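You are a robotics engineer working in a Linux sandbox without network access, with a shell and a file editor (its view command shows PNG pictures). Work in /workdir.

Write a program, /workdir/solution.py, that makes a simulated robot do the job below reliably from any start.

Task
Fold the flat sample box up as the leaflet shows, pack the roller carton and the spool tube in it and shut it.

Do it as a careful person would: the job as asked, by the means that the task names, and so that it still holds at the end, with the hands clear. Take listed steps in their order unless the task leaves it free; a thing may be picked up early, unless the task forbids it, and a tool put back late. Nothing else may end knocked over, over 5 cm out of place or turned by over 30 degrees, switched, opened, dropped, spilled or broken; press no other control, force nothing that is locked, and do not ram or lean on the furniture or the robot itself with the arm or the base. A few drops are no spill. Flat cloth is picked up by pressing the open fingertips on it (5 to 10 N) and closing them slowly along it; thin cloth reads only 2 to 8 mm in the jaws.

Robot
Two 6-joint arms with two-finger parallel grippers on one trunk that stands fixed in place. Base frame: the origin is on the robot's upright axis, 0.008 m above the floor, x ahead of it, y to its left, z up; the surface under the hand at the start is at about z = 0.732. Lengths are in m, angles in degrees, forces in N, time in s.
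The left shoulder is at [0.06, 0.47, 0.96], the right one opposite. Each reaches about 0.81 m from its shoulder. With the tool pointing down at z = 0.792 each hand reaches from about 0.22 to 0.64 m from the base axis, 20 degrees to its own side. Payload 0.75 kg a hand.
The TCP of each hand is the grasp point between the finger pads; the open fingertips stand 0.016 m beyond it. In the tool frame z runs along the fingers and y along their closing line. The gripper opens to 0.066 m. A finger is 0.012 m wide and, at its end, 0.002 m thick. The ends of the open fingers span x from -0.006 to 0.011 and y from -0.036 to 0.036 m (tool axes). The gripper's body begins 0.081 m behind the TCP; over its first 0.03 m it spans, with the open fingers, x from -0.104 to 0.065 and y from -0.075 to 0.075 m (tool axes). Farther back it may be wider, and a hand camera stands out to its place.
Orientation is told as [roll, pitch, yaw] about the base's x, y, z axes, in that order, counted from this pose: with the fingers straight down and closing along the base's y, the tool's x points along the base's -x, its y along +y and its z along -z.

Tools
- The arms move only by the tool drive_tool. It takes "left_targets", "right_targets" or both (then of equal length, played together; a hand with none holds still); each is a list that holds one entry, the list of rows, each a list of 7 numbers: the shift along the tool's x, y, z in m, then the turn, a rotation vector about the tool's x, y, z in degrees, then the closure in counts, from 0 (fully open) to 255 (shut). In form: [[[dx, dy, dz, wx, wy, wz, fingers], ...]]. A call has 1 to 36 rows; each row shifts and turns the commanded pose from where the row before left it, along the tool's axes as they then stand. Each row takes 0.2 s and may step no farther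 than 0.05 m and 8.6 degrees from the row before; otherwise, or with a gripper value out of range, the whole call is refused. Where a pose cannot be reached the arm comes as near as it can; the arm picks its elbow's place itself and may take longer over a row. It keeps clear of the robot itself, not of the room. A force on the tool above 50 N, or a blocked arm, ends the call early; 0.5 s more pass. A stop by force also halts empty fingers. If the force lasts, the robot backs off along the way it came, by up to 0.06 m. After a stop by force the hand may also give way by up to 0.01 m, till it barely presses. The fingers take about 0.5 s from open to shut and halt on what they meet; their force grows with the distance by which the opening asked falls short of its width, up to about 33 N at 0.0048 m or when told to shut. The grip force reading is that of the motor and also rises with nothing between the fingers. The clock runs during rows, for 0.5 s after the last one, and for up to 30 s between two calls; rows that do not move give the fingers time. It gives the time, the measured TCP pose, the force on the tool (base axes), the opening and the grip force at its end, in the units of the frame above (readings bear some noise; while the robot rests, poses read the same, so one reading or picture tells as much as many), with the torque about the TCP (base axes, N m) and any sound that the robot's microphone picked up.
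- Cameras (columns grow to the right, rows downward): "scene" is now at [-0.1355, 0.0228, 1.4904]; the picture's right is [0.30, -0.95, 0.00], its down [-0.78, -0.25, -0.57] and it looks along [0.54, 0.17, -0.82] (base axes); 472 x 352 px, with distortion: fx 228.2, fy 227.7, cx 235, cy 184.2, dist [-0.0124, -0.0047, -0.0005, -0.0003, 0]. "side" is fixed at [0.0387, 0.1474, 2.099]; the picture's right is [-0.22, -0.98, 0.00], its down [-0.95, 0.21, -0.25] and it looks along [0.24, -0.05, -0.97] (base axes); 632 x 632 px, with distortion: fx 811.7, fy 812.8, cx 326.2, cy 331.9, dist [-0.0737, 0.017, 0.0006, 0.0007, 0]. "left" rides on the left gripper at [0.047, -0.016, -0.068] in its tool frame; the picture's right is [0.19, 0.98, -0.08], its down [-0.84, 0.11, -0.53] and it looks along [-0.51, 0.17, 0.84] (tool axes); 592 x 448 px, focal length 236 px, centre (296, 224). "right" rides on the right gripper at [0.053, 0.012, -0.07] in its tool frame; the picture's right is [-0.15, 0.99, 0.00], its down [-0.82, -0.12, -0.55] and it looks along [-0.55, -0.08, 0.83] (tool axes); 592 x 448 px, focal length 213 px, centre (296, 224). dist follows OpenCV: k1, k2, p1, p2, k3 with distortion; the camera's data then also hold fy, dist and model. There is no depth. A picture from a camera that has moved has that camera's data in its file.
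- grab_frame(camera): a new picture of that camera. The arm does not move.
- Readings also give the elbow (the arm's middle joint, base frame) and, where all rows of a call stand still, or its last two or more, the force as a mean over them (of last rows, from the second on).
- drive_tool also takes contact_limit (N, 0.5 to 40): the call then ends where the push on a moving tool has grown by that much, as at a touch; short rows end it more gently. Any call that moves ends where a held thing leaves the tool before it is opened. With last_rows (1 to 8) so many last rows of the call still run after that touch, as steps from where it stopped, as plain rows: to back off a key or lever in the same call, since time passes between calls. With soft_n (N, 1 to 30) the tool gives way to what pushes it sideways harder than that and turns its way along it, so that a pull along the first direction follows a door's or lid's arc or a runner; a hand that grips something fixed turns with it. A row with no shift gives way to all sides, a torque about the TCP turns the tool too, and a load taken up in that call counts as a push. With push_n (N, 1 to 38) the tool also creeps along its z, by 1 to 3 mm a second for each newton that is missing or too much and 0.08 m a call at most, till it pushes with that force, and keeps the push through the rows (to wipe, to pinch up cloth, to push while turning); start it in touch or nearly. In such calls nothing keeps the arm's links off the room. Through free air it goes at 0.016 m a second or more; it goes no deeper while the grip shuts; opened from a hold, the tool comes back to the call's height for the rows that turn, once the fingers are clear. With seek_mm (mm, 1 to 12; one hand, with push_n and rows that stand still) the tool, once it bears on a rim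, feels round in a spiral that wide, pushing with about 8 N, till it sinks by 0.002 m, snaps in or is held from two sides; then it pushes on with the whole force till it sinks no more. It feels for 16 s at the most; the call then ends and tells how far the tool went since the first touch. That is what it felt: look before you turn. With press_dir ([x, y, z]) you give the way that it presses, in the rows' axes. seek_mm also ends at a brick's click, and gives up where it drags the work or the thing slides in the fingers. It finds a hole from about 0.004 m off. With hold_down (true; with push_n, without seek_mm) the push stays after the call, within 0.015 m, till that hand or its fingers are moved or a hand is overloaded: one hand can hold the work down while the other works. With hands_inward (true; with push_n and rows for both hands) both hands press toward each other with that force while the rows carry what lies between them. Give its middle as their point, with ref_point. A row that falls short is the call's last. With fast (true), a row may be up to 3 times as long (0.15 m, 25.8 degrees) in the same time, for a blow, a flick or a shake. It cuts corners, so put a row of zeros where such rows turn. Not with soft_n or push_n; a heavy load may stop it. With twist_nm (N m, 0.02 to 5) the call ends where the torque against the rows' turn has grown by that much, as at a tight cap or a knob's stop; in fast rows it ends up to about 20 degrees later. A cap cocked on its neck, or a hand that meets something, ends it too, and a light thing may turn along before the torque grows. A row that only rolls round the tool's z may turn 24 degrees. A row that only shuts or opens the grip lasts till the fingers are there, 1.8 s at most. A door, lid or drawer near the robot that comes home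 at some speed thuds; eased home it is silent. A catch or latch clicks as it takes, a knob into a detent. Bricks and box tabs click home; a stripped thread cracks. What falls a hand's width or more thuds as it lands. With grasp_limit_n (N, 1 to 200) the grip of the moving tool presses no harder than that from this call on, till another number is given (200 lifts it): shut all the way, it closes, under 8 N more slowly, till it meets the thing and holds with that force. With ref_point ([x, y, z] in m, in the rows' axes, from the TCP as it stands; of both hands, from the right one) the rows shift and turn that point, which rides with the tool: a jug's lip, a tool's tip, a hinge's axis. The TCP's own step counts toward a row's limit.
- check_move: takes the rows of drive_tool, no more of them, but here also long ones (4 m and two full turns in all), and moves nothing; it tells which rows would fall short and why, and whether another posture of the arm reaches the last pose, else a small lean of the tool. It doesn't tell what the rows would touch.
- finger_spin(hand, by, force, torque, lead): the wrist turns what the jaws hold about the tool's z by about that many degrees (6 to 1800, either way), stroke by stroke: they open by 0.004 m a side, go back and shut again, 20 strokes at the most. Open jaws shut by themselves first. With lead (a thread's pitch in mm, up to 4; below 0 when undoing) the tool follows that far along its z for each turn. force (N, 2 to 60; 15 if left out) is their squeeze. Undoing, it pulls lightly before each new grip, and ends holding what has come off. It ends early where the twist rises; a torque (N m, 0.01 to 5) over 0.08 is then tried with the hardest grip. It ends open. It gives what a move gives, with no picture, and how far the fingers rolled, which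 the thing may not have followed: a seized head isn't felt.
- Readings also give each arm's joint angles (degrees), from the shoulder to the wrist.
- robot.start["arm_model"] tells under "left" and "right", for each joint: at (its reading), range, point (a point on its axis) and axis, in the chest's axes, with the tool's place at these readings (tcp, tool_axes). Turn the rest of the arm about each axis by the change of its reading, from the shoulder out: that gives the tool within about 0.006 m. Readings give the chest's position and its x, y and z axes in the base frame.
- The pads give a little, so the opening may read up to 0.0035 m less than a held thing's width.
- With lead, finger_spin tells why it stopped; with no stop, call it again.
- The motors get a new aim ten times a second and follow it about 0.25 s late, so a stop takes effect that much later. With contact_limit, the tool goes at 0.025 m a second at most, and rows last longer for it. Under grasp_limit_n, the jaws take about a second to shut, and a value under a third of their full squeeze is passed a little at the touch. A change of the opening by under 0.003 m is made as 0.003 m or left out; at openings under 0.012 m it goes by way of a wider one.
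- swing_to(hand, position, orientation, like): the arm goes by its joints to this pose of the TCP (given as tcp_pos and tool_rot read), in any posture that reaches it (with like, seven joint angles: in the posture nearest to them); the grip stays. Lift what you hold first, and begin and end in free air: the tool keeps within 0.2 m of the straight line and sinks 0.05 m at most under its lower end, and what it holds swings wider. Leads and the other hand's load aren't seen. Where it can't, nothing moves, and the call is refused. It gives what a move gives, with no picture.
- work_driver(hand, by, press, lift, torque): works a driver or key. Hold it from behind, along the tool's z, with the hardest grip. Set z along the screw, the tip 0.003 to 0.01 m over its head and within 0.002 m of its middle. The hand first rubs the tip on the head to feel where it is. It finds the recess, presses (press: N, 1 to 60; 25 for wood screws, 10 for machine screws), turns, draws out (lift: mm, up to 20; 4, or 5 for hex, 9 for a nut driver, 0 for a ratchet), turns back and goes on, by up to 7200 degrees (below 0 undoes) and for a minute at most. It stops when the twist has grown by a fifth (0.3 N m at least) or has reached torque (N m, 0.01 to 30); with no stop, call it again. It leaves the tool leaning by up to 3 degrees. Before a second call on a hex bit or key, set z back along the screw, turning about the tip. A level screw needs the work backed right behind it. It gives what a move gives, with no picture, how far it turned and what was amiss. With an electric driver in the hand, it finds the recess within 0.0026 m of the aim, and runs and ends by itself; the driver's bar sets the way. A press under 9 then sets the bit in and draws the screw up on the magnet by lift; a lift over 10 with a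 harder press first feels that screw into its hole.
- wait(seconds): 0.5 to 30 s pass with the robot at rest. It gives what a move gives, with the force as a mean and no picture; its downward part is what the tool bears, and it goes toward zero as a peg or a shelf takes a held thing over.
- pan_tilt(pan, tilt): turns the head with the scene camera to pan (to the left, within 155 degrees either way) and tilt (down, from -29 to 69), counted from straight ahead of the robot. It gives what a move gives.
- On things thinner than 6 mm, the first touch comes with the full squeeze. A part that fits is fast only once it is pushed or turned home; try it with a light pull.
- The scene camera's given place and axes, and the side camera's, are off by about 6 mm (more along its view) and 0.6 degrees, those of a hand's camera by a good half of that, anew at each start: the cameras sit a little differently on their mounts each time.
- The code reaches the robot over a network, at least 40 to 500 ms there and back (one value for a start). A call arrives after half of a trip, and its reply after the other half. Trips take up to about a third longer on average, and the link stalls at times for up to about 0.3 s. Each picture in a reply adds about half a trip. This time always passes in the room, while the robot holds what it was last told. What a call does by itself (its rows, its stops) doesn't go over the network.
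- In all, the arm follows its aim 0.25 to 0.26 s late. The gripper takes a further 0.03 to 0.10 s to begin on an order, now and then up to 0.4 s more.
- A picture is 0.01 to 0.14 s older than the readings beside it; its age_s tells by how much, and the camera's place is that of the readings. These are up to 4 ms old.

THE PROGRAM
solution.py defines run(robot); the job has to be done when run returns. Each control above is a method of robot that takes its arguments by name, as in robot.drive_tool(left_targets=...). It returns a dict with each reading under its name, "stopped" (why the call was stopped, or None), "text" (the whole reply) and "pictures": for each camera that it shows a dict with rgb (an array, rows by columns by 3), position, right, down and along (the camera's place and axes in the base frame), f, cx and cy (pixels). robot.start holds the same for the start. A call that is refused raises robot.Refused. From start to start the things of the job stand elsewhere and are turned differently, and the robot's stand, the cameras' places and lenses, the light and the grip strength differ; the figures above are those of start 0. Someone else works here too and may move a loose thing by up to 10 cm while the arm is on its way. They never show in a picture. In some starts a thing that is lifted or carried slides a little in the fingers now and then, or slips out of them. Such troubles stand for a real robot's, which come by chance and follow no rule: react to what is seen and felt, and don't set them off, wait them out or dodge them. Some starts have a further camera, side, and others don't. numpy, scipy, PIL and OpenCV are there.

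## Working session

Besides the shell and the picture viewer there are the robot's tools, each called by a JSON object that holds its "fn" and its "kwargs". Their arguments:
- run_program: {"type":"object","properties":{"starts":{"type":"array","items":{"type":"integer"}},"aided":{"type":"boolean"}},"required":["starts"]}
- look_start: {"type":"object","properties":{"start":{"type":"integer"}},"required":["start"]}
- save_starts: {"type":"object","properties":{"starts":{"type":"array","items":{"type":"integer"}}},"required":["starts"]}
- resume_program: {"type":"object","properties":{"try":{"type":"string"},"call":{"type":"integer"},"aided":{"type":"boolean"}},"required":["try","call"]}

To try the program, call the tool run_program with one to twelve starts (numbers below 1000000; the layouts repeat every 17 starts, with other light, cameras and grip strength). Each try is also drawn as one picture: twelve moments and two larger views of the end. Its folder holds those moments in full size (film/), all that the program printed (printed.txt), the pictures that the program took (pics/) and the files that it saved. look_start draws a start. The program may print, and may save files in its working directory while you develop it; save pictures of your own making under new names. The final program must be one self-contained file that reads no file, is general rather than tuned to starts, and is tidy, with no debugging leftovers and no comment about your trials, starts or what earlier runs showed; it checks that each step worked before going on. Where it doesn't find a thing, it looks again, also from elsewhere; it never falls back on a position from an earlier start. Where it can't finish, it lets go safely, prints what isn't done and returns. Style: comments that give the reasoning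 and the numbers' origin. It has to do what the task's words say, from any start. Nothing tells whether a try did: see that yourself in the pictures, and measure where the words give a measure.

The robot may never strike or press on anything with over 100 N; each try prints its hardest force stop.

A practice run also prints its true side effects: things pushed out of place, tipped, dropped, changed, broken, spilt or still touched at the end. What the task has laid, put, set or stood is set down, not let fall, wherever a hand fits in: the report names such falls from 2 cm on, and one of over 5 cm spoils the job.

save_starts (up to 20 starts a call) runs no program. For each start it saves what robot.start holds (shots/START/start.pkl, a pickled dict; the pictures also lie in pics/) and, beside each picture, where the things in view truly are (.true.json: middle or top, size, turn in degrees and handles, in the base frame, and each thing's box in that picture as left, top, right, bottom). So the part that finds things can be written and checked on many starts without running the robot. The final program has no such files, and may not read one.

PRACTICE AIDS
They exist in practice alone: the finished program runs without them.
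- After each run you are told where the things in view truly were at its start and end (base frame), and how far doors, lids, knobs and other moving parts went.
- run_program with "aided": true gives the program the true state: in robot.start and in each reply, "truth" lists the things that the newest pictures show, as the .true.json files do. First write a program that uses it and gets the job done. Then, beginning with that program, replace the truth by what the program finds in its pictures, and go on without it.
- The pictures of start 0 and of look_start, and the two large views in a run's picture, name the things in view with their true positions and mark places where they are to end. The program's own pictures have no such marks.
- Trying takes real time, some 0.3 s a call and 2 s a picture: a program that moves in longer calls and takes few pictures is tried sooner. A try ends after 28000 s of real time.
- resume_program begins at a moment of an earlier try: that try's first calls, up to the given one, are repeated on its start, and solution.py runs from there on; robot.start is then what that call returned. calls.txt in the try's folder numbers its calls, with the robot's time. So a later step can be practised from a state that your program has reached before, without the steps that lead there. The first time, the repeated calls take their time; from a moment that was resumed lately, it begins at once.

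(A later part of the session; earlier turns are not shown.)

```bash
cd /workdir && cat src/a_geom.py src/b_vision.py
```

```text
import functools
import itertools
import math
import re

import cv2
import numpy as np
from scipy.ndimage import map_coordinates
from scipy.spatial import ConvexHull
from scipy.spatial.transform import Rotation

MM = 0.001
DEG = math.pi / 180
EX, EY, EZ = np.eye(3)
HANDS = ("left", "right")


# ---------------------------------------------------------------- rotations

def unit(v):
    v = np.asarray(v, float)
    return v / np.linalg.norm(v, axis=-1, keepdims=True)


def rot(v):
    return cv2.Rodrigues(np.asarray(v, float))[0]


def rotvec(R):
    return Rotation.from_matrix(R).as_rotvec()


def rx(a):
    return rot([a, 0, 0])


def ry(a):
    return rot([0, a, 0])


def rz(a):
    return rot([0, 0, a])


def aimed(along, closing):
    """Tool axes from the way that the fingers point and the way that they close."""
    x = unit(np.cross(closing, along))
    return np.column_stack([x, np.cross(unit(along), x), unit(along)])


def wrap(a):
    return (a + math.pi) % (2 * math.pi) - math.pi


# ---------------------------------------------------------------- the robot

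# Link lengths and shoulders are those of robot.start["arm_model"].
UPPER_ARM, FOREARM, WRIST_TO_TCP = 0.3059, 0.3, 0.1997
TIP = 0.016                  # the fingertips' distance beyond the TCP
SHOULDER = {"left": np.array([0.06, 0.47, 0.96]), "right": np.array([0.06, -0.47, 0.96])}
DOWN = np.diag([-1.0, 1.0, -1.0])


def forward(hand, q):
    """Fingertip position, tool axes, joint axes and points on them. The joints are waist,
    upper arm from upright, elbow from straight, forearm roll, wrist bend and tool roll."""
    waist = rz(q[0])
    fore = waist @ ry(q[1] + q[2])
    shoulder = SHOULDER[hand]
    elbow = shoulder + UPPER_ARM * (waist @ ry(q[1]))[:, 2]
    wrist = elbow + FOREARM * fore[:, 2]
    rolled = fore @ rz(q[3])
    R = rolled @ ry(q[4]) @ rz(q[5])
    axes = np.array([EZ, waist[:, 1], waist[:, 1], fore[:, 2], rolled[:, 1], R[:, 2]])
    points = np.array([shoulder, shoulder, elbow, wrist, wrist, wrist])
    return wrist + (WRIST_TO_TCP + TIP) * R[:, 2], R, axes, points


def inverse(hand, tip, R):
    """The elbow-up joints for a fingertip pose; out of reach, the arm is stretched."""
    w = tip - (WRIST_TO_TCP + TIP) * R[:, 2] - SHOULDER[hand]
    d = min(np.linalg.norm(w), UPPER_ARM + FOREARM - 1e-6)
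    waist = math.atan2(w[1], w[0])
    lean = math.atan2(math.hypot(w[0], w[1]), w[2])
    upper = lean - math.acos((UPPER_ARM ** 2 + d * d - FOREARM ** 2) / (2 * UPPER_ARM * d))
    fore = lean + math.acos((FOREARM ** 2 + d * d - UPPER_ARM ** 2) / (2 * FOREARM * d))
    M = (rz(waist) @ ry(fore)).T @ R
    return np.array([waist, upper, fore - upper, math.atan2(M[1, 2], M[0, 2]),
                     math.acos(np.clip(M[2, 2], -1, 1)), math.atan2(M[2, 1], -M[2, 0])])


def jacobian(hand, q):
    tip, _, axes, points = forward(hand, q)
    return np.vstack([np.cross(axes, tip - points).T, axes.T])


def weight_torques(hand, q):
    """Each joint's load from the arm's own weight, about 1 at a usual reach. The masses (kg)
    are those of a light arm; only their pattern matters, as the give is fitted."""
    _, R, axes, points = forward(hand, q)
    shoulder, elbow, wrist = points[1:4]
    masses = [(0.8, 0.3 * shoulder + 0.7 * elbow, 2), (0.75, (elbow + wrist) / 2, 3),
              (0.9, wrist + 0.095 * R[:, 2] - 0.011 * R[:, 0], 6)]
    torques = np.zeros(6)
    for mass, middle, joints in masses:
        torques[:joints] += 9.81 * mass * np.cross(middle - points, axes)[:joints, 2]
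    return torques / [1, 6, 3, 1, 1, 0.2]


def solid(corners):
    """A convex body as its half spaces."""
    return np.unique(ConvexHull(corners).equations.round(6), axis=0)


def brick(x, y, z):
    return np.array([[a, b, c] for a in x for b in y for c in z]) * MM


def finger_end(side, opening):
    """The corners of a finger's last 30 mm, fitted to its outline in the hands' own cameras."""
    corners = np.vstack([brick((-1.8, 8.6), (0, side * 1.3), (0,)),
                         brick((-10.3, 15), (side * 2.2, side * 13.9), (-30,))])
    return corners + [0, side * opening / 2, 0]


def hand_parts(opening):
    """Corners of the hand's convex parts, from the fingertips in tool axes, as measured in
    pictures of one hand taken by the other: two tapered fingers and their roots, the rail, the
    housing on -x, the camera bracket on +x, and the wrist."""
    parts = []
    for side in (1, -1):
        place = np.array([0, side * opening / 2, 0])
        knee = brick((-17, 23), (side * 3.5, side * 21), (-50,)) + place
        root = brick((-24, 30), (side * 5, side * 24), (-58, -92)) + place
        parts += [np.vstack([finger_end(side, opening), knee]), np.vstack([knee, root])]
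    return parts + [brick((-27, 30), (-76, 76), (-92, -127)),
                    brick((-105, -25), (-23, 23), (-105, -155)),
                    brick((25, 66), (-12, 12), (-92, -112)),
                    brick((-30, 30), (-36, 36), (-125, -240))]


# ---------------------------------------------------------------- the blank

CARD = 0.003


def both(half):
    return half + [(-x, y) for x, y in half[::-1]]


def cut_blank():
    """The panels: parent, a point of the crease, the way out from it, and the outline, in mm
    from the middle of the bottom. Measured on stacked pictures of the flat blank. The rolled
    front wall lies toward +y, the lid toward -y; "+" and "-" name the two sides along x."""
    panels = {
        "bottom": (None, (0, 0), (0, 0), both([(86.5, -74.1), (86.5, 74.1)])),
        "front": ("bottom", (0, 74.1), (0, 1),
                  both([(86.5, 74.1), (88, 80), (88, 122.4), (84, 122.4)])),
        "top": ("front", (0, 122.4), (0, 1), both([(84, 122.4), (83.6, 129)])),
        "inner": ("top", (0, 129), (0, 1), both([(83.6, 129), (80.7, 175.3), (65, 175.3),
                                                 (63, 178.3), (32, 178.3), (30, 175.3)])),
        "back": ("bottom", (0, -74.1), (0, -1),
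                 both([(81.7, -122.4), (86.5, -122.4), (86.5, -74.1)])),
        "lid": ("back", (0, -122.4), (0, -1), both([(76.5, -260.3), (81.7, -260.3), (81.7, -253.3),
                                                    (81.7, -129.5), (81.7, -122.4)])),
        "flap": ("lid", (0, -260.3), (0, -1), both([(65, -300), (76.5, -260.3)])),
    }
    for s, tag in ((1, "+"), (-1, "-")):
        def side(outline):
            return [(s * x, y) for x, y in outline][::s]
        panels["side" + tag] = ("bottom", (s * 86.5, 0), (s, 0), side(
            [(86.5, -71), (133, -71), (134.7, -71), (134.7, 71), (133, 71), (86.5, 71)]))
        panels["front ear" + tag] = ("side" + tag, (s * 111.5, 71), (0, 1), side(
            [(90, 71), (133, 71), (133, 111), (123, 131), (90, 131)]))
        panels["back ear" + tag] = ("side" + tag, (s * 111.5, -71), (0, -1), side(
            [(90, -126.3), (123, -126.3), (133, -107), (133, -71), (90, -71)]))
        panels["wing" + tag] = ("lid", (s * 81.7, -191.3), (s, 0), side(
            [(81.7, -253.3), (122, -239), (122, -173.5), (114, -159), (106, -147), (98, -138),
             (90, -131.5), (81.7, -129.5)]))
    return {name: (parent, np.array([*at, 0]) * MM, np.array([*out, 0.0]), np.array(outline) * MM)
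            for name, (parent, at, out, outline) in panels.items()}


PANELS = cut_blank()
NAMES = list(PANELS)
CREASES = NAMES[1:]
SLOTS = [np.array([(x, 65.3), (x, 70), (x + 37, 70), (x + 37, 65.3)]) * MM for x in (-66, 29)]


def hangs_on(panel, crease):
    while panel is not None and panel != crease:
        panel = PANELS[panel][0]
    return panel is not None


HANGS = np.array([[hangs_on(p, c) for c in CREASES] for p in NAMES])


def folded(angles, origin=np.zeros(3), axes=np.eye(3)):
    """For each panel, (R, t) that takes a point of the flat blank to its place at these
    crease angles (radians, by name)."""
    frames = {"bottom": (axes, origin)}
    for name in CREASES:
        parent, at, out, _ = PANELS[name]
        R, t = frames[parent]
        turn = rot(np.array([out[1], -out[0], 0]) * angles.get(name, 0.0))
        frames[name] = (R @ turn, t + R @ (at - turn @ at))
    return frames


def panel_map():
    """The flat blank as a picture of panel numbers, 2 px a mm, with the origin at (300, 640)."""
    picture = np.full((1040, 600), 255, np.uint8)
    shapes = [(i, PANELS[n][3]) for i, n in enumerate(NAMES)] + [(255, slot) for slot in SLOTS]
    for number, outline in shapes:
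        cv2.fillPoly(picture, [np.round(outline * 2000 + [300, 640]).astype(np.int32)], number)
    return picture


PANEL_MAP = panel_map()


def panel_at(x, y):
    column = np.clip(np.nan_to_num(x) * 2000 + 300.5, 0, 599).astype(int)
    row = np.clip(np.nan_to_num(y) * 2000 + 640.5, 0, 1039).astype(int)
    return PANEL_MAP[row, column]


def edge_samples():
    """Points every 3 mm along all outlines: place, outward normal, panel, and the number of
    the crease that they lie on (-1 on a cut edge)."""
    rows = []
    shapes = [(i, PANELS[n][3]) for i, n in enumerate(NAMES) if i] + [(0, s) for s in SLOTS]
    for number, outline in shapes:
        for a, b in zip(outline, np.roll(outline, -1, 0)):
            count = int(np.linalg.norm(b - a) / (3 * MM) + 0.4)
            along = unit(b - a)
            out = np.array([along[1], -along[0]])
            for k in range(count):
                p = a + (b - a) * (k + 0.5) / count
                other = int(panel_at(*(p + 1.0 * MM * out)))
                crease = -1 if other in (255, number) else max(other, number) - 1
                rows.append([*p, 0, *out, 0, number, crease])
    rows = np.array(rows)
    return rows[:, :3], rows[:, 3:6], rows[:, 6].astype(int), rows[:, 7].astype(int)


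EDGE_POINT, EDGE_NORMAL, EDGE_PANEL, EDGE_CREASE = edge_samples()


# ---------------------------------------------------------------- pictures

class Picture:
    """One camera picture with its lens. The pose is the given one until it is corrected."""

    def __init__(self, camera, data):
        self.camera = camera
        self.rgb = cv2.GaussianBlur(data["rgb"].astype(np.float32), (0, 0), 0.8)
        self.size = np.array(self.rgb.shape[1::-1])
        self.focal = np.array([data["f"], data.get("fy", data["f"])])
        self.centre = np.array([data["cx"], data["cy"]]) - 0.5
        self.dist = np.array(data.get("dist", np.zeros(5)), float)
        u, _, v = np.linalg.svd(np.array([data["right"], data["down"], data["along"]]).T)
        self.given = (np.array(data["position"], float), u @ v)
        self.eye, self.axes = self.given
        red, blue = self.rgb[..., 0], self.rgb[..., 2]
        self.warmth = (red - blue) / (red + blue + 12)     # hardly changed by shade
        self.light = np.log(self.rgb.sum(-1) + 20)

    def project(self, points):
        d = (points - self.eye) @ self.axes
        xy = d[..., :2] / np.maximum(d[..., 2:], 1e-3)
        if self.dist.any():
            k1, k2, p1, p2, k3 = self.dist
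            x, y = xy[..., 0], xy[..., 1]
            r2 = np.minimum(x * x + y * y, 3.0)
            k = 1 + r2 * (k1 + r2 * (k2 + r2 * k3))
            xy = np.stack([x * k + 2 * p1 * x * y + p2 * (r2 + 2 * x * x),
                           y * k + p1 * (r2 + 2 * y * y) + 2 * p2 * x * y], -1)
        return xy * self.focal + self.centre

    def shows(self, points, margin=2):
        uv = self.project(points)
        ahead = (points - self.eye) @ self.axes[:, 2] > 0.015
        return ahead & (uv > margin).all(-1) & (uv < self.size - 1 - margin).all(-1)


def sample(image, uv):
    return map_coordinates(image, [uv[..., 1], uv[..., 0]], order=1, mode="nearest")


def card_hits(frames, eye, rays):
    """For each panel and ray, the multiple of the ray at which it meets the panel (or inf)."""
    hits = np.full((len(NAMES), len(rays)), np.inf)
    for number, name in enumerate(NAMES):
        R, t = frames[name]
        o, d = (eye - t) @ R, rays @ R
        k = -o[2] / np.where(abs(d[:, 2]) < 1e-9, 1e-9, d[:, 2])
        meets = (k > 0) & (panel_at(o[0] + k * d[:, 0], o[1] + k * d[:, 1]) == number)
        hits[number, meets] = k[meets]
    return hits


def solid_hits(solids, eye, rays):
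    """The multiple of each ray at which it first enters one of the (planes, margin) solids."""
    first = np.full(len(rays), np.inf)
    for planes, margin in solids:
        gap = planes[:, :3] @ eye + planes[:, 3] - margin
        if gap.max() < 0:
            continue                   # a camera's own bracket
        rate = rays @ planes[:, :3].T
        k = -gap / np.where(abs(rate) < 1e-12, 1e-12, rate)
        enter = np.where(rate < 0, k, 0).max(1)
        leave = np.where(rate >= 0, k, np.inf).min(1)
        first = np.where(enter < leave, np.minimum(first, enter), first)
    return first


DECK = solid(brick((-300, 170), (-600, 600), (790, 833)))     # seen in the head camera


# ---------------------------------------------------------------- the estimate

class Estimate:
    """One Kalman filter over all that the pictures can tell: the arms' errors, the cameras'
    mounts, the box's pose and its crease angles. The blank itself is the calibration target."""

    def __init__(self, start):
        # Spreads follow the robot's description: some degrees in the wrist, some mm in the rest.
        arm = np.r_[np.array([1, 1, 1, 2.5, 2.5, 2.5, 0.5, 0.7, 1.2, 1.2, 0.7]) * DEG,
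                    [6 * MM] * 3, [0.5 * DEG] * 2]
        blocks = {"box": [0.02, 0.02, 0.012, 1e-4, 1e-4, 5 * DEG], "creases": [1e-4] * len(CREASES)}
        for hand in HANDS:
            blocks[hand + " arm"] = arm
            blocks[hand + " rest"] = self.REST
            blocks[hand] = [3 * MM, 3 * MM, 7 * MM] + [0.4 * DEG] * 3
        for camera in ("scene", "side"):
            blocks[camera] = [6 * MM, 6 * MM, 12 * MM] + [0.7 * DEG] * 3
        ends = np.cumsum([len(b) for b in blocks.values()])
        self.at = {k: np.arange(e - len(b), e) for (k, b), e in zip(blocks.items(), ends)}
        self.at.update({c: self.at["creases"][i] for i, c in enumerate(CREASES)})
        self.x = np.zeros(ends[-1])
        self.P = np.diag(np.concatenate(list(blocks.values())) ** 2)
        self.card_warmth = {}
        self.joints, self.opening, self.mount = {}, {}, {}
        self.take_readings(start)
        for hand in HANDS:
            tip, R = forward(hand, self.joints[hand])[:2]
            eye, axes = Picture(hand, start["pictures"][hand]).given
            self.mount[hand] = ((eye - tip) @ R, R.T @ axes)

    # What the fitted arm model leaves unexplained at any one pose.
    REST = np.array([1.0 * MM] * 3 + [0.25 * DEG] * 3)

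    def take_readings(self, reply):
        for hand in HANDS:
            R = Rotation.from_euler("xyz", reply[hand + "_tool_rot"], degrees=True).as_matrix() @ DOWN
            self.move_arm(hand, inverse(hand, reply[hand + "_tcp_pos"] + TIP * R[:, 2], R))
            self.opening[hand] = reply[hand + "_gripper_width"]

    def move_arm(self, hand, q):
        """The unexplained rest belongs to a posture, so it fades as the joints turn."""
        keep = math.exp(-np.linalg.norm(wrap(q - self.joints.get(hand, q))) / (60 * DEG))
        i = self.at[hand + " rest"]
        self.x[i] *= keep
        self.P[i] *= keep
        self.P[:, i] *= keep
        self.P[i, i] += (1 - keep ** 2) * self.REST ** 2
        self.joints[hand] = q

    def hand_pose(self, hand, q=None, slopes=False):
        """Where the fingertips truly are at these joint readings."""
        q = self.joints[hand] if q is None else q
        a, rest = self.x[self.at[hand + " arm"]], self.x[self.at[hand + " rest"]]
        load = weight_torques(hand, q)
        true = q + a[:6] + np.r_[0, a[6:11]] * load
        tip, R = forward(hand, true)[:2]
        lean, arm = rot([a[14], a[15], 0]), tip - SHOULDER[hand]
        pose = (SHOULDER[hand] + lean @ arm + a[11:14] + rest[:3], rot(rest[3:]) @ lean @ R)
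        if not slopes:
            return pose
        J, A = jacobian(hand, true), np.zeros((6, len(self.x)))
        A[:, self.at[hand + " arm"]] = np.c_[J, (J * load)[:, 1:], np.eye(6)[:, :3],
                                             np.r_[np.cross(EX, arm), EX], np.r_[np.cross(EY, arm), EY]]
        A[:, self.at[hand + " rest"]] = np.eye(6)
        return (*pose, A)

    def joints_for(self, hand, tip, R, rounds=3):
        """The joint readings at which the fingertips truly have this pose."""
        aim, axes = np.array(tip, float), R
        for _ in range(rounds):
            p, Q = self.hand_pose(hand, inverse(hand, aim, axes))
            aim, axes = aim + np.clip(tip - p, -0.03, 0.03), R @ Q.T @ axes
        return inverse(hand, aim, axes)

    def place_camera(self, pic):
        """Corrects the picture's pose; returns that pose's slopes by the state."""
        A = np.zeros((6, len(self.x)))
        eye, axes = pic.given
        if pic.camera in HANDS:
            tip, R, A = self.hand_pose(pic.camera, slopes=True)
            offset, turn = self.mount[pic.camera]
            eye, axes = tip + R @ offset, R @ turn
            A[:3] += np.cross(A[3:].T, eye - tip).T
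        i = self.at[pic.camera]
        pic.eye, pic.axes = eye + axes @ self.x[i[:3]], axes @ rot(self.x[i[3:]])
        A[:3, i[:3]] = A[3:, i[3:]] = axes
        return A

    def box_pose(self):
        b = self.x[self.at["box"]]
        return b[:3], rot([b[3], b[4], 0]) @ rz(b[5])

    def angles(self):
        return dict(zip(CREASES, self.x[self.at["creases"]]))

    def angle(self, crease):
        return self.x[self.at[crease]] / DEG

    def doubt(self, crease):
        return math.sqrt(self.P[self.at[crease], self.at[crease]]) / DEG

    def frames(self):
        return folded(self.angles(), *self.box_pose())

    def reset(self, i, value, spread):
        self.x[i] = value
        self.P[i] = 0
        self.P[:, i] = 0
        self.P[i, i] = np.square(spread)

    def expect(self, crease, degrees, spread):
        self.reset(self.at[crease], degrees * DEG, spread * DEG)

    def loosen_box(self, mm, degrees):
        i = self.at["box"][[0, 1, 5]]
        self.P[i, i] += np.square([mm * MM, mm * MM, degrees * DEG])

    def robot_solids(self, camera):
        solids = [(DECK, 0.01)]
        for hand in HANDS:
            tip, R = self.hand_pose(hand)
            margin = 1.5 * MM if hand == camera else 6 * MM
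            solids += [(solid(tip + part @ R.T), margin) for part in hand_parts(self.opening[hand])]
            points = forward(hand, self.joints[hand])[3]
            cube = brick(*[(-40, 40)] * 3)
            solids += [(solid(np.vstack([points[k] + cube, points[k + 1] + cube])), 0) for k in (1, 2)]
        return solids

    def outline(self, pic, frames, which):
        """The chosen edge samples as this camera sees them: place, way along and way out.
        Where the cut face is turned to the camera, the outline is the card's far rim."""
        R = np.array([frames[n][0] for n in NAMES])[EDGE_PANEL[which]]
        t = np.array([frames[n][1] for n in NAMES])[EDGE_PANEL[which]]
        p = t + np.einsum("nij,nj->ni", R, EDGE_POINT[which])
        out, face = np.einsum("nij,nj->ni", R, EDGE_NORMAL[which]), R[:, :, 2]
        view = pic.eye - p
        rim = -np.sign((view * face).sum(1) * (view * out).sum(1))
        p = p + rim[:, None] * face * CARD / 2
        along = np.cross(face, out)
        across = unit(np.cross(along, pic.eye - p) + 1e-12)
        across *= np.where((across * out).sum(1) < 0, -1, 1)[:, None]
        return p, along, across

    def visible_edges(self, pic, frames, solids, which):
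        """Those of the edge samples that are in plain view, and whether card lies behind them."""
        bend = np.array([frames[c][0][:, 2] @ frames[PANELS[c][0]][0][:, 2] for c in CREASES] + [0])
        which = which[bend[EDGE_CREASE[which]] < math.cos(35 * DEG)]
        p, _, across = self.outline(pic, frames, which)
        rays = p - pic.eye
        far = np.linalg.norm(rays, axis=1)
        beside = across * (3 * far / pic.focal[0])[:, None]
        seen = pic.shows(p, 4)
        for shift in (-beside, beside):
            hits = card_hits(frames, pic.eye, rays + shift)
            hits[EDGE_PANEL[which], np.arange(len(which))] = np.inf
            seen &= hits.min(0) > 1 - (5 * MM + 6 * far / pic.focal[0]) / far
            seen &= solid_hits(solids, pic.eye, rays + shift) > 1
        on_card = np.isfinite(hits.min(0))
        return which[seen], on_card[seen]

    def card_mask(self, pic):
        """1 on card, 0 elsewhere. The bench is 0.19 to 0.38 less warm than the card under any
        light, the black hands and the white leaflet lie between, the yellow carton far above."""
        card = self.card_warmth.get(pic.camera)
        low, high = (0.085, 0.5) if card is None else (card - 0.12, card + 0.22)
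        return np.clip(np.minimum(pic.warmth - low, high - pic.warmth) / 0.06 + 0.5, 0, 1)

    def edge_strength(self, pic, mask, uv, normal, steps, on_card):
        """How much like the expected edge the picture is, at these steps along each normal."""
        at = uv[:, None] + steps[None, :, None] * normal[:, None]

        def across(image, pixels):
            return sample(image, at - pixels * normal[:, None]), sample(image, at + pixels * normal[:, None])
        inside, outside = across(mask, 2.0)
        warm = np.subtract(*across(pic.rgb[..., 0] - 0.8 * pic.rgb[..., 2], 1.0))
        shade = np.subtract(*across(pic.light, 1.0))
        free = inside * (1 - 0.8 * outside) * np.maximum(warm, 0) / 25
        return np.where(on_card[:, None], inside * outside * abs(shade) / 0.1, free)

    def fit(self, pic):
        """Draws the model's edges onto those of the picture. The measurements are trusted more
        from round to round, and each is sought only as far off as the estimate is unsure."""
        x0, information = self.x.copy(), np.linalg.inv(self.P)
        P, mask = self.P, self.card_mask(pic)
        for turn, slack in enumerate((40, 20, 10, 5, 2, 0, 0)):
            A = self.place_camera(pic)
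            frames = self.frames()
            if turn in (0, 2, 4):
                which, on_card = self.visible_edges(pic, frames, self.robot_solids(pic.camera),
                                                    np.arange(len(EDGE_PANEL)))
                if len(which) < 10:
                    self.x = x0
                    return 0.0
            p, along, across = self.outline(pic, frames, which)
            uv = pic.project(p)
            slope = np.stack([(pic.project(p + 1e-5 * e) - uv) / 1e-5 for e in np.eye(3)], -1)
            normal = unit(np.einsum("nij,nj->ni", slope, along)[:, ::-1] * [1, -1] + 1e-9)
            normal *= np.sign(np.einsum("ni,nij,nj->n", normal, slope, across))[:, None]
            g = np.einsum("ni,nij->nj", normal, slope)
            J = -np.c_[g, np.cross(p - pic.eye, g)] @ A
            J[:, self.at["box"]] = np.c_[g, np.cross(p - frames["bottom"][1], g)]
            for k, crease in enumerate(CREASES):
                (R, t), (_, at, out, _) = frames[crease], PANELS[crease]
                J[:, self.at[crease]] = (np.cross(p - t - R @ at, g) @ R @ np.cross(out, EZ)
                                         * HANGS[EDGE_PANEL[which], k])
            own = np.hypot(0.5, 0.4 * MM * np.linalg.norm(g, axis=1)) * np.where(on_card, 1.6, 1)
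            unsure = np.minimum(np.sqrt(((J @ P) * J).sum(1) + 4 * own ** 2), 25)
            steps = np.arange(-1, 1.001, 1 / 50) * max(2.5 * unsure.max(), 8)
            strength = self.edge_strength(pic, mask, uv, normal, steps, on_card)
            peak = (strength >= np.roll(strength, 1, 1)) & (strength > np.roll(strength, -1, 1))
            score = np.minimum(strength, 1) * peak * np.exp(-0.5 * (steps / (1.5 * unsure[:, None])) ** 2)
            best = score[:, 1:-1].argmax(1) + 1
            a, b, c = (strength[np.arange(len(best)), best + k] for k in (-1, 0, 1))
            miss = steps[best] + (steps[1] - steps[0]) * np.clip(
                0.5 * (a - c) / np.minimum(a - 2 * b + c, -1e-6), -1, 1)
            found = (b > 0.35) & (abs(miss) < 3 * unsure)
            trust = found * np.minimum(b, 1) / ((2.5 * own) ** 2 + slack ** 2)
            change = np.zeros(len(x0))
            for shrink in (1, 0.6, 0.35):
                scale = np.maximum(shrink * unsure, 1.5 * own)
                w = trust / (1 + ((miss - J @ change) / scale) ** 2) ** 2
                P = np.linalg.inv(information + (J.T * w) @ J)
                change = P @ (J.T @ (w * miss) + information @ (x0 - self.x))
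            self.x = self.x + change
        agree = found & (abs(miss - J @ change) < 3 * own)
        self.P = (P + P.T) / 2
        self.place_camera(pic)
        self.agreed = (which, agree, on_card)
        free = agree & ~on_card
        if free.sum() > 40 and pic.camera not in self.card_warmth:
            self.card_warmth[pic.camera] = float(np.median(sample(pic.warmth, (uv - 4 * normal)[free])))
        return agree[~on_card].mean() if (~on_card).sum() > 10 else agree.mean()

    def fit_fingers(self, pic):
        """The open fingers' outline in their own camera tells how that sits on its bracket."""
        i = self.at[pic.camera]
        offset, turn = self.mount[pic.camera]
        share = np.linspace(0.12, 0.88, 8)[:, None]
        ends = [finger_end(side, self.opening[pic.camera]) for side in (1, -1)]
        rims = [(e[a] + share * (e[b] - e[a]), e[b] - e[a], e.mean(0))
                for e in ends for a, b in ((0, 2), (0, 4), (3, 7))]
        p, along, middle = (np.vstack([np.broadcast_to(r[k], (8, 3)) for r in rims]) for k in range(3))

        def seen(m, points):
            pic.eye, pic.axes = offset + turn @ m[:3], turn @ rot(m[3:])
            return pic.project(points)
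        uv = seen(self.x[i], p)
        normal = unit((seen(self.x[i], p + 0.01 * along) - uv)[:, ::-1] * [1, -1])
        normal *= np.sign(((uv - seen(self.x[i], middle)) * normal).sum(1))[:, None]
        red = np.log(pic.rgb[..., 0] + 10)

        def step_up(at, n):
            return sample(red, at + 1.5 * n) - sample(red, at - 1.5 * n)
        # The bracket may be 10 mm off, which is many pixels this near: search before fitting.
        tries = np.random.default_rng(0).multivariate_normal(self.x[i], 1.5 * self.P[np.ix_(i, i)], 3000)
        m = max(tries, key=lambda m: np.clip(step_up(seen(m, p), 2 * normal), 0, 0.5).sum())
        for reach in (6, 3, 2):
            uv, steps = seen(m, p), np.arange(-reach, reach, 0.1)
            rise = step_up(uv[:, None] + steps[:, None] * normal[:, None], normal[:, None])
            rise *= sample(pic.rgb[..., 0], uv[:, None] + steps[:, None] * normal[:, None]) + 10
            miss = steps[rise.argmax(1)]
            w = (rise.max(1) > 25) / (1 + (2 * miss / reach) ** 2) ** 2 / 1.5 ** 2
            J = np.zeros((len(p), len(self.x)))
            J[:, i] = np.array([((seen(m + 1e-5 * e, p) - uv) * normal).sum(1) / 1e-5 for e in np.eye(6)]).T
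            P = np.linalg.inv(np.linalg.inv(self.P) + (J.T * w) @ J)
            x = self.x + P @ J.T @ (w * (miss + J[:, i] @ (m - self.x[i])))
            m = x[i]
        good = ((rise.max(1) > 25) & (abs(miss) < 1.2)).reshape(2, -1).mean(1).min() > 0.6
        if good:
            self.x, self.P = x, (P + P.T) / 2
        self.place_camera(pic)
        return good

    def attach(self, pic):
        """A hand's picture carries that arm's newest reading in its camera's place."""
        if pic.camera in HANDS:
            offset, turn = self.mount[pic.camera]
            R = pic.given[1] @ turn.T
            self.move_arm(pic.camera, inverse(pic.camera, pic.given[0] - R @ offset, R))
        self.place_camera(pic)
```

```bash
cd /workdir && cat src/c_motion.py src/d_plan.py
```

```text
# ---------------------------------------------------------------- moving

OPEN, SHUT = 0.066, 0.0


class Pose:
    """Where a hand's fingertips are to be, their opening (None: as before), and the force in N
    with which they are to bear on what they touch."""

    def __init__(self, tip, axes, opening=None, push=(0, 0, 0)):
        self.tip, self.axes = np.array(tip, float), axes
        self.opening, self.push = opening, np.array(push, float)

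    def but(self, shift=(0, 0, 0), opening=None, push=(0, 0, 0)):
        return Pose(self.tip + shift, self.axes, self.opening if opening is None else opening, push)

    def toward(self, other, share):
        return Pose(self.tip + share * (other.tip - self.tip),
                    self.axes @ rot(share * rotvec(self.axes.T @ other.axes)),
                    self.opening + share * (other.opening - self.opening),
                    self.push + share * (other.push - self.push))


def on_panel(frame, point, axes, opening, finger=0):
    """The pose that puts the middle of one finger's end (+1 or -1; 0: midway between the two)
    at a point of a panel. Point (mm) and tool axes are given as on the flat blank."""
    R, t = frame
    middle = np.array([3.4 * MM, finger * opening / 2, 0])
    return Pose(t + R @ (np.array(point) * MM - axes @ middle), R @ axes, opening)


class Arm:
    """Turns wanted joint angles into commands. A joint with friction stays behind its command
    by a fixed angle, on the side that it came from, so the command is given that much lead."""

    # From readings against commands: the droop and the friction both grow with a joint's load.
    DROOP = np.array([0, 0.87, 0.35, 0.3, 0.3, 0]) * DEG
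    LAG = np.array([0.06, 0, 0, 0.1, 0.22, 0.12]) * DEG
    LAG_BY_LOAD = np.array([0, 0.55, 0.35, 0, 0, 0]) * DEG
    STIFFNESS = np.array([130, 450, 400, 40, 100, 20.0])          # N m a radian, from pressing

    def __init__(self, hand, q, pose):
        self.hand, self.aim = hand, pose
        self.restart(q)

    def restart(self, q):
        """A stop makes the measured pose the command, from which the arm then sinks a little."""
        self.wanted, self.lost = q, True
        self.way = np.clip(3 * weight_torques(self.hand, q), -1, 1) * (self.DROOP > 0)
        self.command = q + self.lead(q)

    def lead(self, q):
        load = weight_torques(self.hand, q)
        return (self.LAG + self.LAG_BY_LOAD * abs(load)) * self.way - self.DROOP * load

    def row(self, q, pose):
        """The drive row that leads to these joint readings."""
        self.way = np.clip(self.way + wrap(q - self.wanted) / (0.1 * DEG), -1, 1)
        p0, R0 = forward(self.hand, self.command)[:2]
        self.aim, self.wanted = pose, q
        self.command = q + self.lead(q) + jacobian(self.hand, q)[:3].T @ pose.push / self.STIFFNESS
        p1, R1 = forward(self.hand, self.command)[:2]
        shift = (p1 - TIP * R1[:, 2]) - (p0 - TIP * R0[:, 2])
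        counts = round(255 * (1 - min(max(pose.opening / OPEN, 0), 1)))
        return [*map(float, shift @ R0), *map(float, rotvec(R0.T @ R1) / DEG), counts]


class Rig:
    """The robot together with the estimate: moves in true coordinates and takes pictures."""

    def __init__(self, robot):
        self.robot, self.reply = robot, robot.start
        self.est = Estimate(robot.start)
        self.arms = {h: Arm(h, self.est.joints[h], Pose(*self.est.hand_pose(h), OPEN)) for h in HANDS}

    def call(self, tool, **arguments):
        reply = getattr(self.robot, tool)(**arguments)
        if "left_tcp_pos" in reply:
            self.reply = reply
            self.est.take_readings(reply)
        return reply

    def aim(self, hand):
        return self.arms[hand].aim

    def tip(self, hand):
        return self.est.hand_pose(hand)[0]

    def swing(self, hand, pose):
        """Goes by the joints, which also makes the commanded pose known exactly."""
        arm = self.arms[hand]
        q = self.est.joints_for(hand, pose.tip, pose.axes)
        tip, R = forward(hand, q)[:2]
        s = 1 if hand == "right" else -1
        like = np.array([s * q[0], q[1], 0, q[2], s * q[3], q[4], s * q[5]]) / DEG + [0, -11.3, 0, 11.3, 0, 0, 0]
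        self.call("swing_to", hand=hand, position=(tip - TIP * R[:, 2]).tolist(), like=like.tolist(),
                  orientation=Rotation.from_matrix(R @ DOWN).as_euler("xyz", degrees=True).tolist())
        arm.way = np.sign(wrap(q - arm.wanted))
        arm.aim, arm.wanted, arm.command = pose.but(opening=arm.aim.opening), q, q
        arm.lost = False

    def move(self, speed=0.1, rest=0, **paths):
        """Leads each named hand through its poses (one, or a list), the hands in step, at this
        speed in m/s; then rests for so many rows."""
        options = {k: paths.pop(k) for k in list(paths) if k not in HANDS}
        paths = {h: p if isinstance(p, list) else [p] for h, p in paths.items()}
        steps = {h: [] for h in paths}
        now = {h: self.aim(h) for h in paths}
        for k in range(max(map(len, paths.values()))):
            goal = {h: p[min(k, len(p) - 1)] for h, p in paths.items()}
            goal = {h: Pose(g.tip, g.axes, now[h].opening if g.opening is None else g.opening, g.push)
                    for h, g in goal.items()}
            count = math.ceil(max(max(np.linalg.norm(goal[h].tip - now[h].tip) / (0.2 * speed),
                                      np.linalg.norm(rotvec(now[h].axes.T @ goal[h].axes))
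                                      / min(5.5 * DEG, speed * 2), 0.5) for h in paths))
            for h in paths:
                if now[h].opening == SHUT < goal[h].opening:
                    now[h] = now[h].but(opening=self.est.opening[h], push=now[h].push)
                steps[h] += [now[h].toward(goal[h], (i + 1) / count) for i in range(count)]
            now = goal
        return self.drive({h: s + s[-1:] * rest for h, s in steps.items()}, **options)

    def drive(self, steps, go_on=6, **options):
        """Plays the steps. The robot also stops when card that both fingers touched gives way;
        that is gone on from so many times. Tells whether all steps were done."""
        while any(steps.values()):
            rows = {h + "_targets": [[self.arms[h].row(self.est.joints_for(h, p.tip, p.axes), p) for p in s[:36]]]
                    for h, s in steps.items()}
            stopped, done = self.call("drive_tool", **rows, **options)["stopped"], 36
            if stopped:
                for hand in HANDS:
                    self.arms[hand].restart(self.est.joints[hand])
                row, go_on = re.search(r"row (\d+).*held thing", stopped), go_on - 1
                if not row or go_on < 0:
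                    for hand in steps:
                        self.arms[hand].aim = Pose(*self.est.hand_pose(hand), self.aim(hand).opening)
                    return False
                count, done = max(map(len, steps.values())), max(int(row[1]) - 2, 0)
                steps = {h: steps.get(h, [self.aim(h)] * count) for h in HANDS}
            steps = {h: s[done:] for h, s in steps.items()}
        return True

    def picture(self, camera):
        pic = Picture(camera, self.call("grab_frame", camera=camera)["pictures"][camera])
        self.est.attach(pic)
        return pic


# ---------------------------------------------------------------- keeping clear

def other(hand):
    return HANDS[hand == "left"]


def wires(corners, step=0.02):
    """Points along all edges of a convex body and across its faces."""
    pairs = {tuple(sorted(p)) for s in ConvexHull(corners).simplices for p in itertools.combinations(s, 2)}
    lines = [np.linspace(corners[a], corners[b], 2 + int(np.linalg.norm(corners[a] - corners[b]) / step))
             for a, b in pairs]
    return np.unique(np.vstack(lines).round(5), axis=0)


@functools.lru_cache(None)
def hand_shape(opening_mm):
    """The parts' planes, where each part's planes begin, and points on the hand above its tips."""
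    parts = hand_parts(opening_mm * MM)
    planes = [solid(p) for p in parts]
    points = np.vstack([wires(p, 0.03) for p in parts])
    return np.vstack(planes), np.cumsum([0] + [len(p) for p in planes[:-1]]), points[points[:, 2] < -0.01]


def hand_points(pose):
    return pose.tip + hand_shape(4 * round(pose.opening / (4 * MM)))[2] @ pose.axes.T


def from_hand(pose, points):
    """How far these points are from each part of the hand; the first four are the fingers."""
    planes, firsts, _ = hand_shape(4 * round(pose.opening / (4 * MM)))
    return np.maximum.reduceat(planes[:, :3] @ ((points - pose.tip) @ pose.axes).T + planes[:, 3:], firsts)


def from_solid(planes, points):
    return (points @ planes[:, :3].T + planes[:, 3]).max(1)


def card_samples():
    x, y = np.mgrid[-130:131:13, -295:176:13].reshape(2, -1) * MM
    panel = np.r_[panel_at(x, y), EDGE_PANEL[::3]]
    points = np.r_[np.c_[x, y, 0 * x], EDGE_POINT[::3]]
    return {name: points[panel == i] for i, name in enumerate(NAMES)}


CARD_POINTS = card_samples()


def card_points(frames, names=NAMES):
    return np.vstack([CARD_POINTS[n] @ frames[n][0].T + frames[n][1] for n in names])


class Stuck(Exception):
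    """A step that cannot be done, or that has failed."""


class Planner(Rig):
    """Chooses among ways of doing a step the one with the most room all round."""

    def __init__(self, robot):
        super().__init__(robot)
        self.obstacles = {}

    def bench(self):
        return self.est.box_pose()[0][2] - CARD / 2

    def margins(self, hand, pose, frames, touched, partner):
        """The room left at a pose, in mm or degrees, the cheap checks first."""
        q = self.est.joints_for(hand, pose.tip, pose.axes, 1)
        wrist = pose.tip - (WRIST_TO_TCP + TIP) * pose.axes[:, 2]
        beyond = np.linalg.norm(wrist - SHOULDER[hand]) - UPPER_ARM - FOREARM
        yield "reach", 2 * (81 - q[1] / DEG) if beyond < 0 else -beyond / MM - 10
        # A nearly straight wrist would need fast rolls of the forearm.
        yield "wrist", min(172 - abs(q[3]) / DEG, 172 - abs(q[5]) / DEG, q[4] / DEG - 10, 124 - q[4] / DEG)
        points = hand_points(pose)
        forearm = np.linspace(wrist, forward(hand, q)[3][2], 7)
        yield "bench", 2 * (points[:, 2].min() - self.bench()) / MM
        # The robot halts of itself 20 mm short of its own body.
        yield "deck", 2 * (min(from_solid(DECK, points).min(), from_solid(DECK, forearm).min() - 0.04) / MM - 20)
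        for name, planes in self.obstacles.items():
            if name not in touched:
                yield name, min(from_solid(planes, points).min(), from_solid(planes, forearm).min() - 0.045) / MM
        if partner is not None:
            its_forearm = np.linspace(*forward(other(hand), inverse(other(hand), partner.tip, partner.axes))[3][2:4], 7)
            yield "other hand", min(from_hand(partner, points).min(), from_hand(pose, hand_points(partner)).min(),
                                    from_hand(partner, forearm).min() - 0.04,
                                    from_hand(pose, its_forearm).min() - 0.04) / MM - 15
        gap = from_hand(pose, card_points(frames, [n for n in NAMES if n not in touched])).min()
        if set(touched) & set(NAMES):
            gap = min(gap, from_hand(pose, card_points(frames, set(touched) & set(NAMES)))[4:].min())
        yield "card", 2 * (gap - CARD / 2) / MM

    def risk(self, hand, path, touched=(), partner=None, limit=np.inf):
        """Of a path of (pose, frames): 1 where a margin is used up, 0.1 where 18 are left."""
        joints = np.array([inverse(hand, pose.tip, pose.axes) for pose, _ in path])
        if len(path) > 1 and abs(np.diff(joints, axis=0)).max() > 100 * DEG:
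            return np.inf
        worst = {}
        for pose, frames in path[-1:] + path[:-1]:
            for name, margin in self.margins(hand, pose, frames, touched, partner):
                worst[name] = max(worst.get(name, 0), math.exp(min(-margin / 8, 20)))
                if sum(worst.values()) > limit:
                    return np.inf
        return sum(worst.values())

    def choose(self, what, options, path_of, touched=(), partner=None, dislike=None, limit=2.5):
        """The option, a tuple that begins with the hand, whose path runs the least risk."""
        best = None
        dislike = dislike or (lambda *option: 0)
        for option in sorted(options, key=lambda o: dislike(*o)):
            extra = dislike(*option)
            if extra >= limit:
                break
            cost = extra + self.risk(option[0], path_of(*option), touched, partner, limit - extra)
            if cost < limit:
                best, limit = option, cost
        if best is None:
            raise Stuck("there is no room to " + what)
        return best

    def travel(self, hand, goal, touched=()):
        """Through free air by the joints, over what is in the way or round it."""
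        if self.arms[hand].lost:
            self.swing(hand, self.aim(hand).but(0.02 * EZ))
        start, frames = self.aim(hand).but(), self.est.frames()
        goal = goal.but(opening=start.opening if goal.opening is None else goal.opening)

        def way(up, back, fineness):
            stops = [start] + [p.but(up * EZ + back * unit((SHOULDER[hand] - p.tip) * [0.3, 1, 0]))
                               for p in (start, goal) if up or back] + [goal]
            joints = [self.est.joints_for(hand, p.tip, p.axes) for p in stops]
            poses = []
            for a, b, qa, qb in zip(stops, stops[1:], joints, joints[1:]):
                speeds = np.array([jacobian(hand, q) @ (qb - qa) for q in np.linspace(qa, qb, 4)])
                count = 1 + int(fineness * max(np.linalg.norm(speeds[:, :3], axis=1).max() / 0.035,
                                               np.linalg.norm(speeds[:, 3:], axis=1).max() / (6.5 * DEG),
                                               abs(qb - qa).max() / (12 * DEG)))
                poses += [Pose(*self.est.hand_pose(hand, qa + k * (qb - qa)), a.toward(b, k).opening)
                          for k in np.arange(1, count + 1) / count]
            return poses
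        _, up, back = self.choose(
            "move the " + hand + " hand", itertools.product([hand], (0, 0.04, 0.09, 0.15), (0, 0.08, 0.16)),
            lambda _, up, back: [(p, frames) for p in way(up, back, 0.7)], touched, self.aim(other(hand)),
            lambda _, up, back: 0.5 * (up + back), 6)
        self.drive({hand: way(up, back, 1) + [goal] * 2})
```

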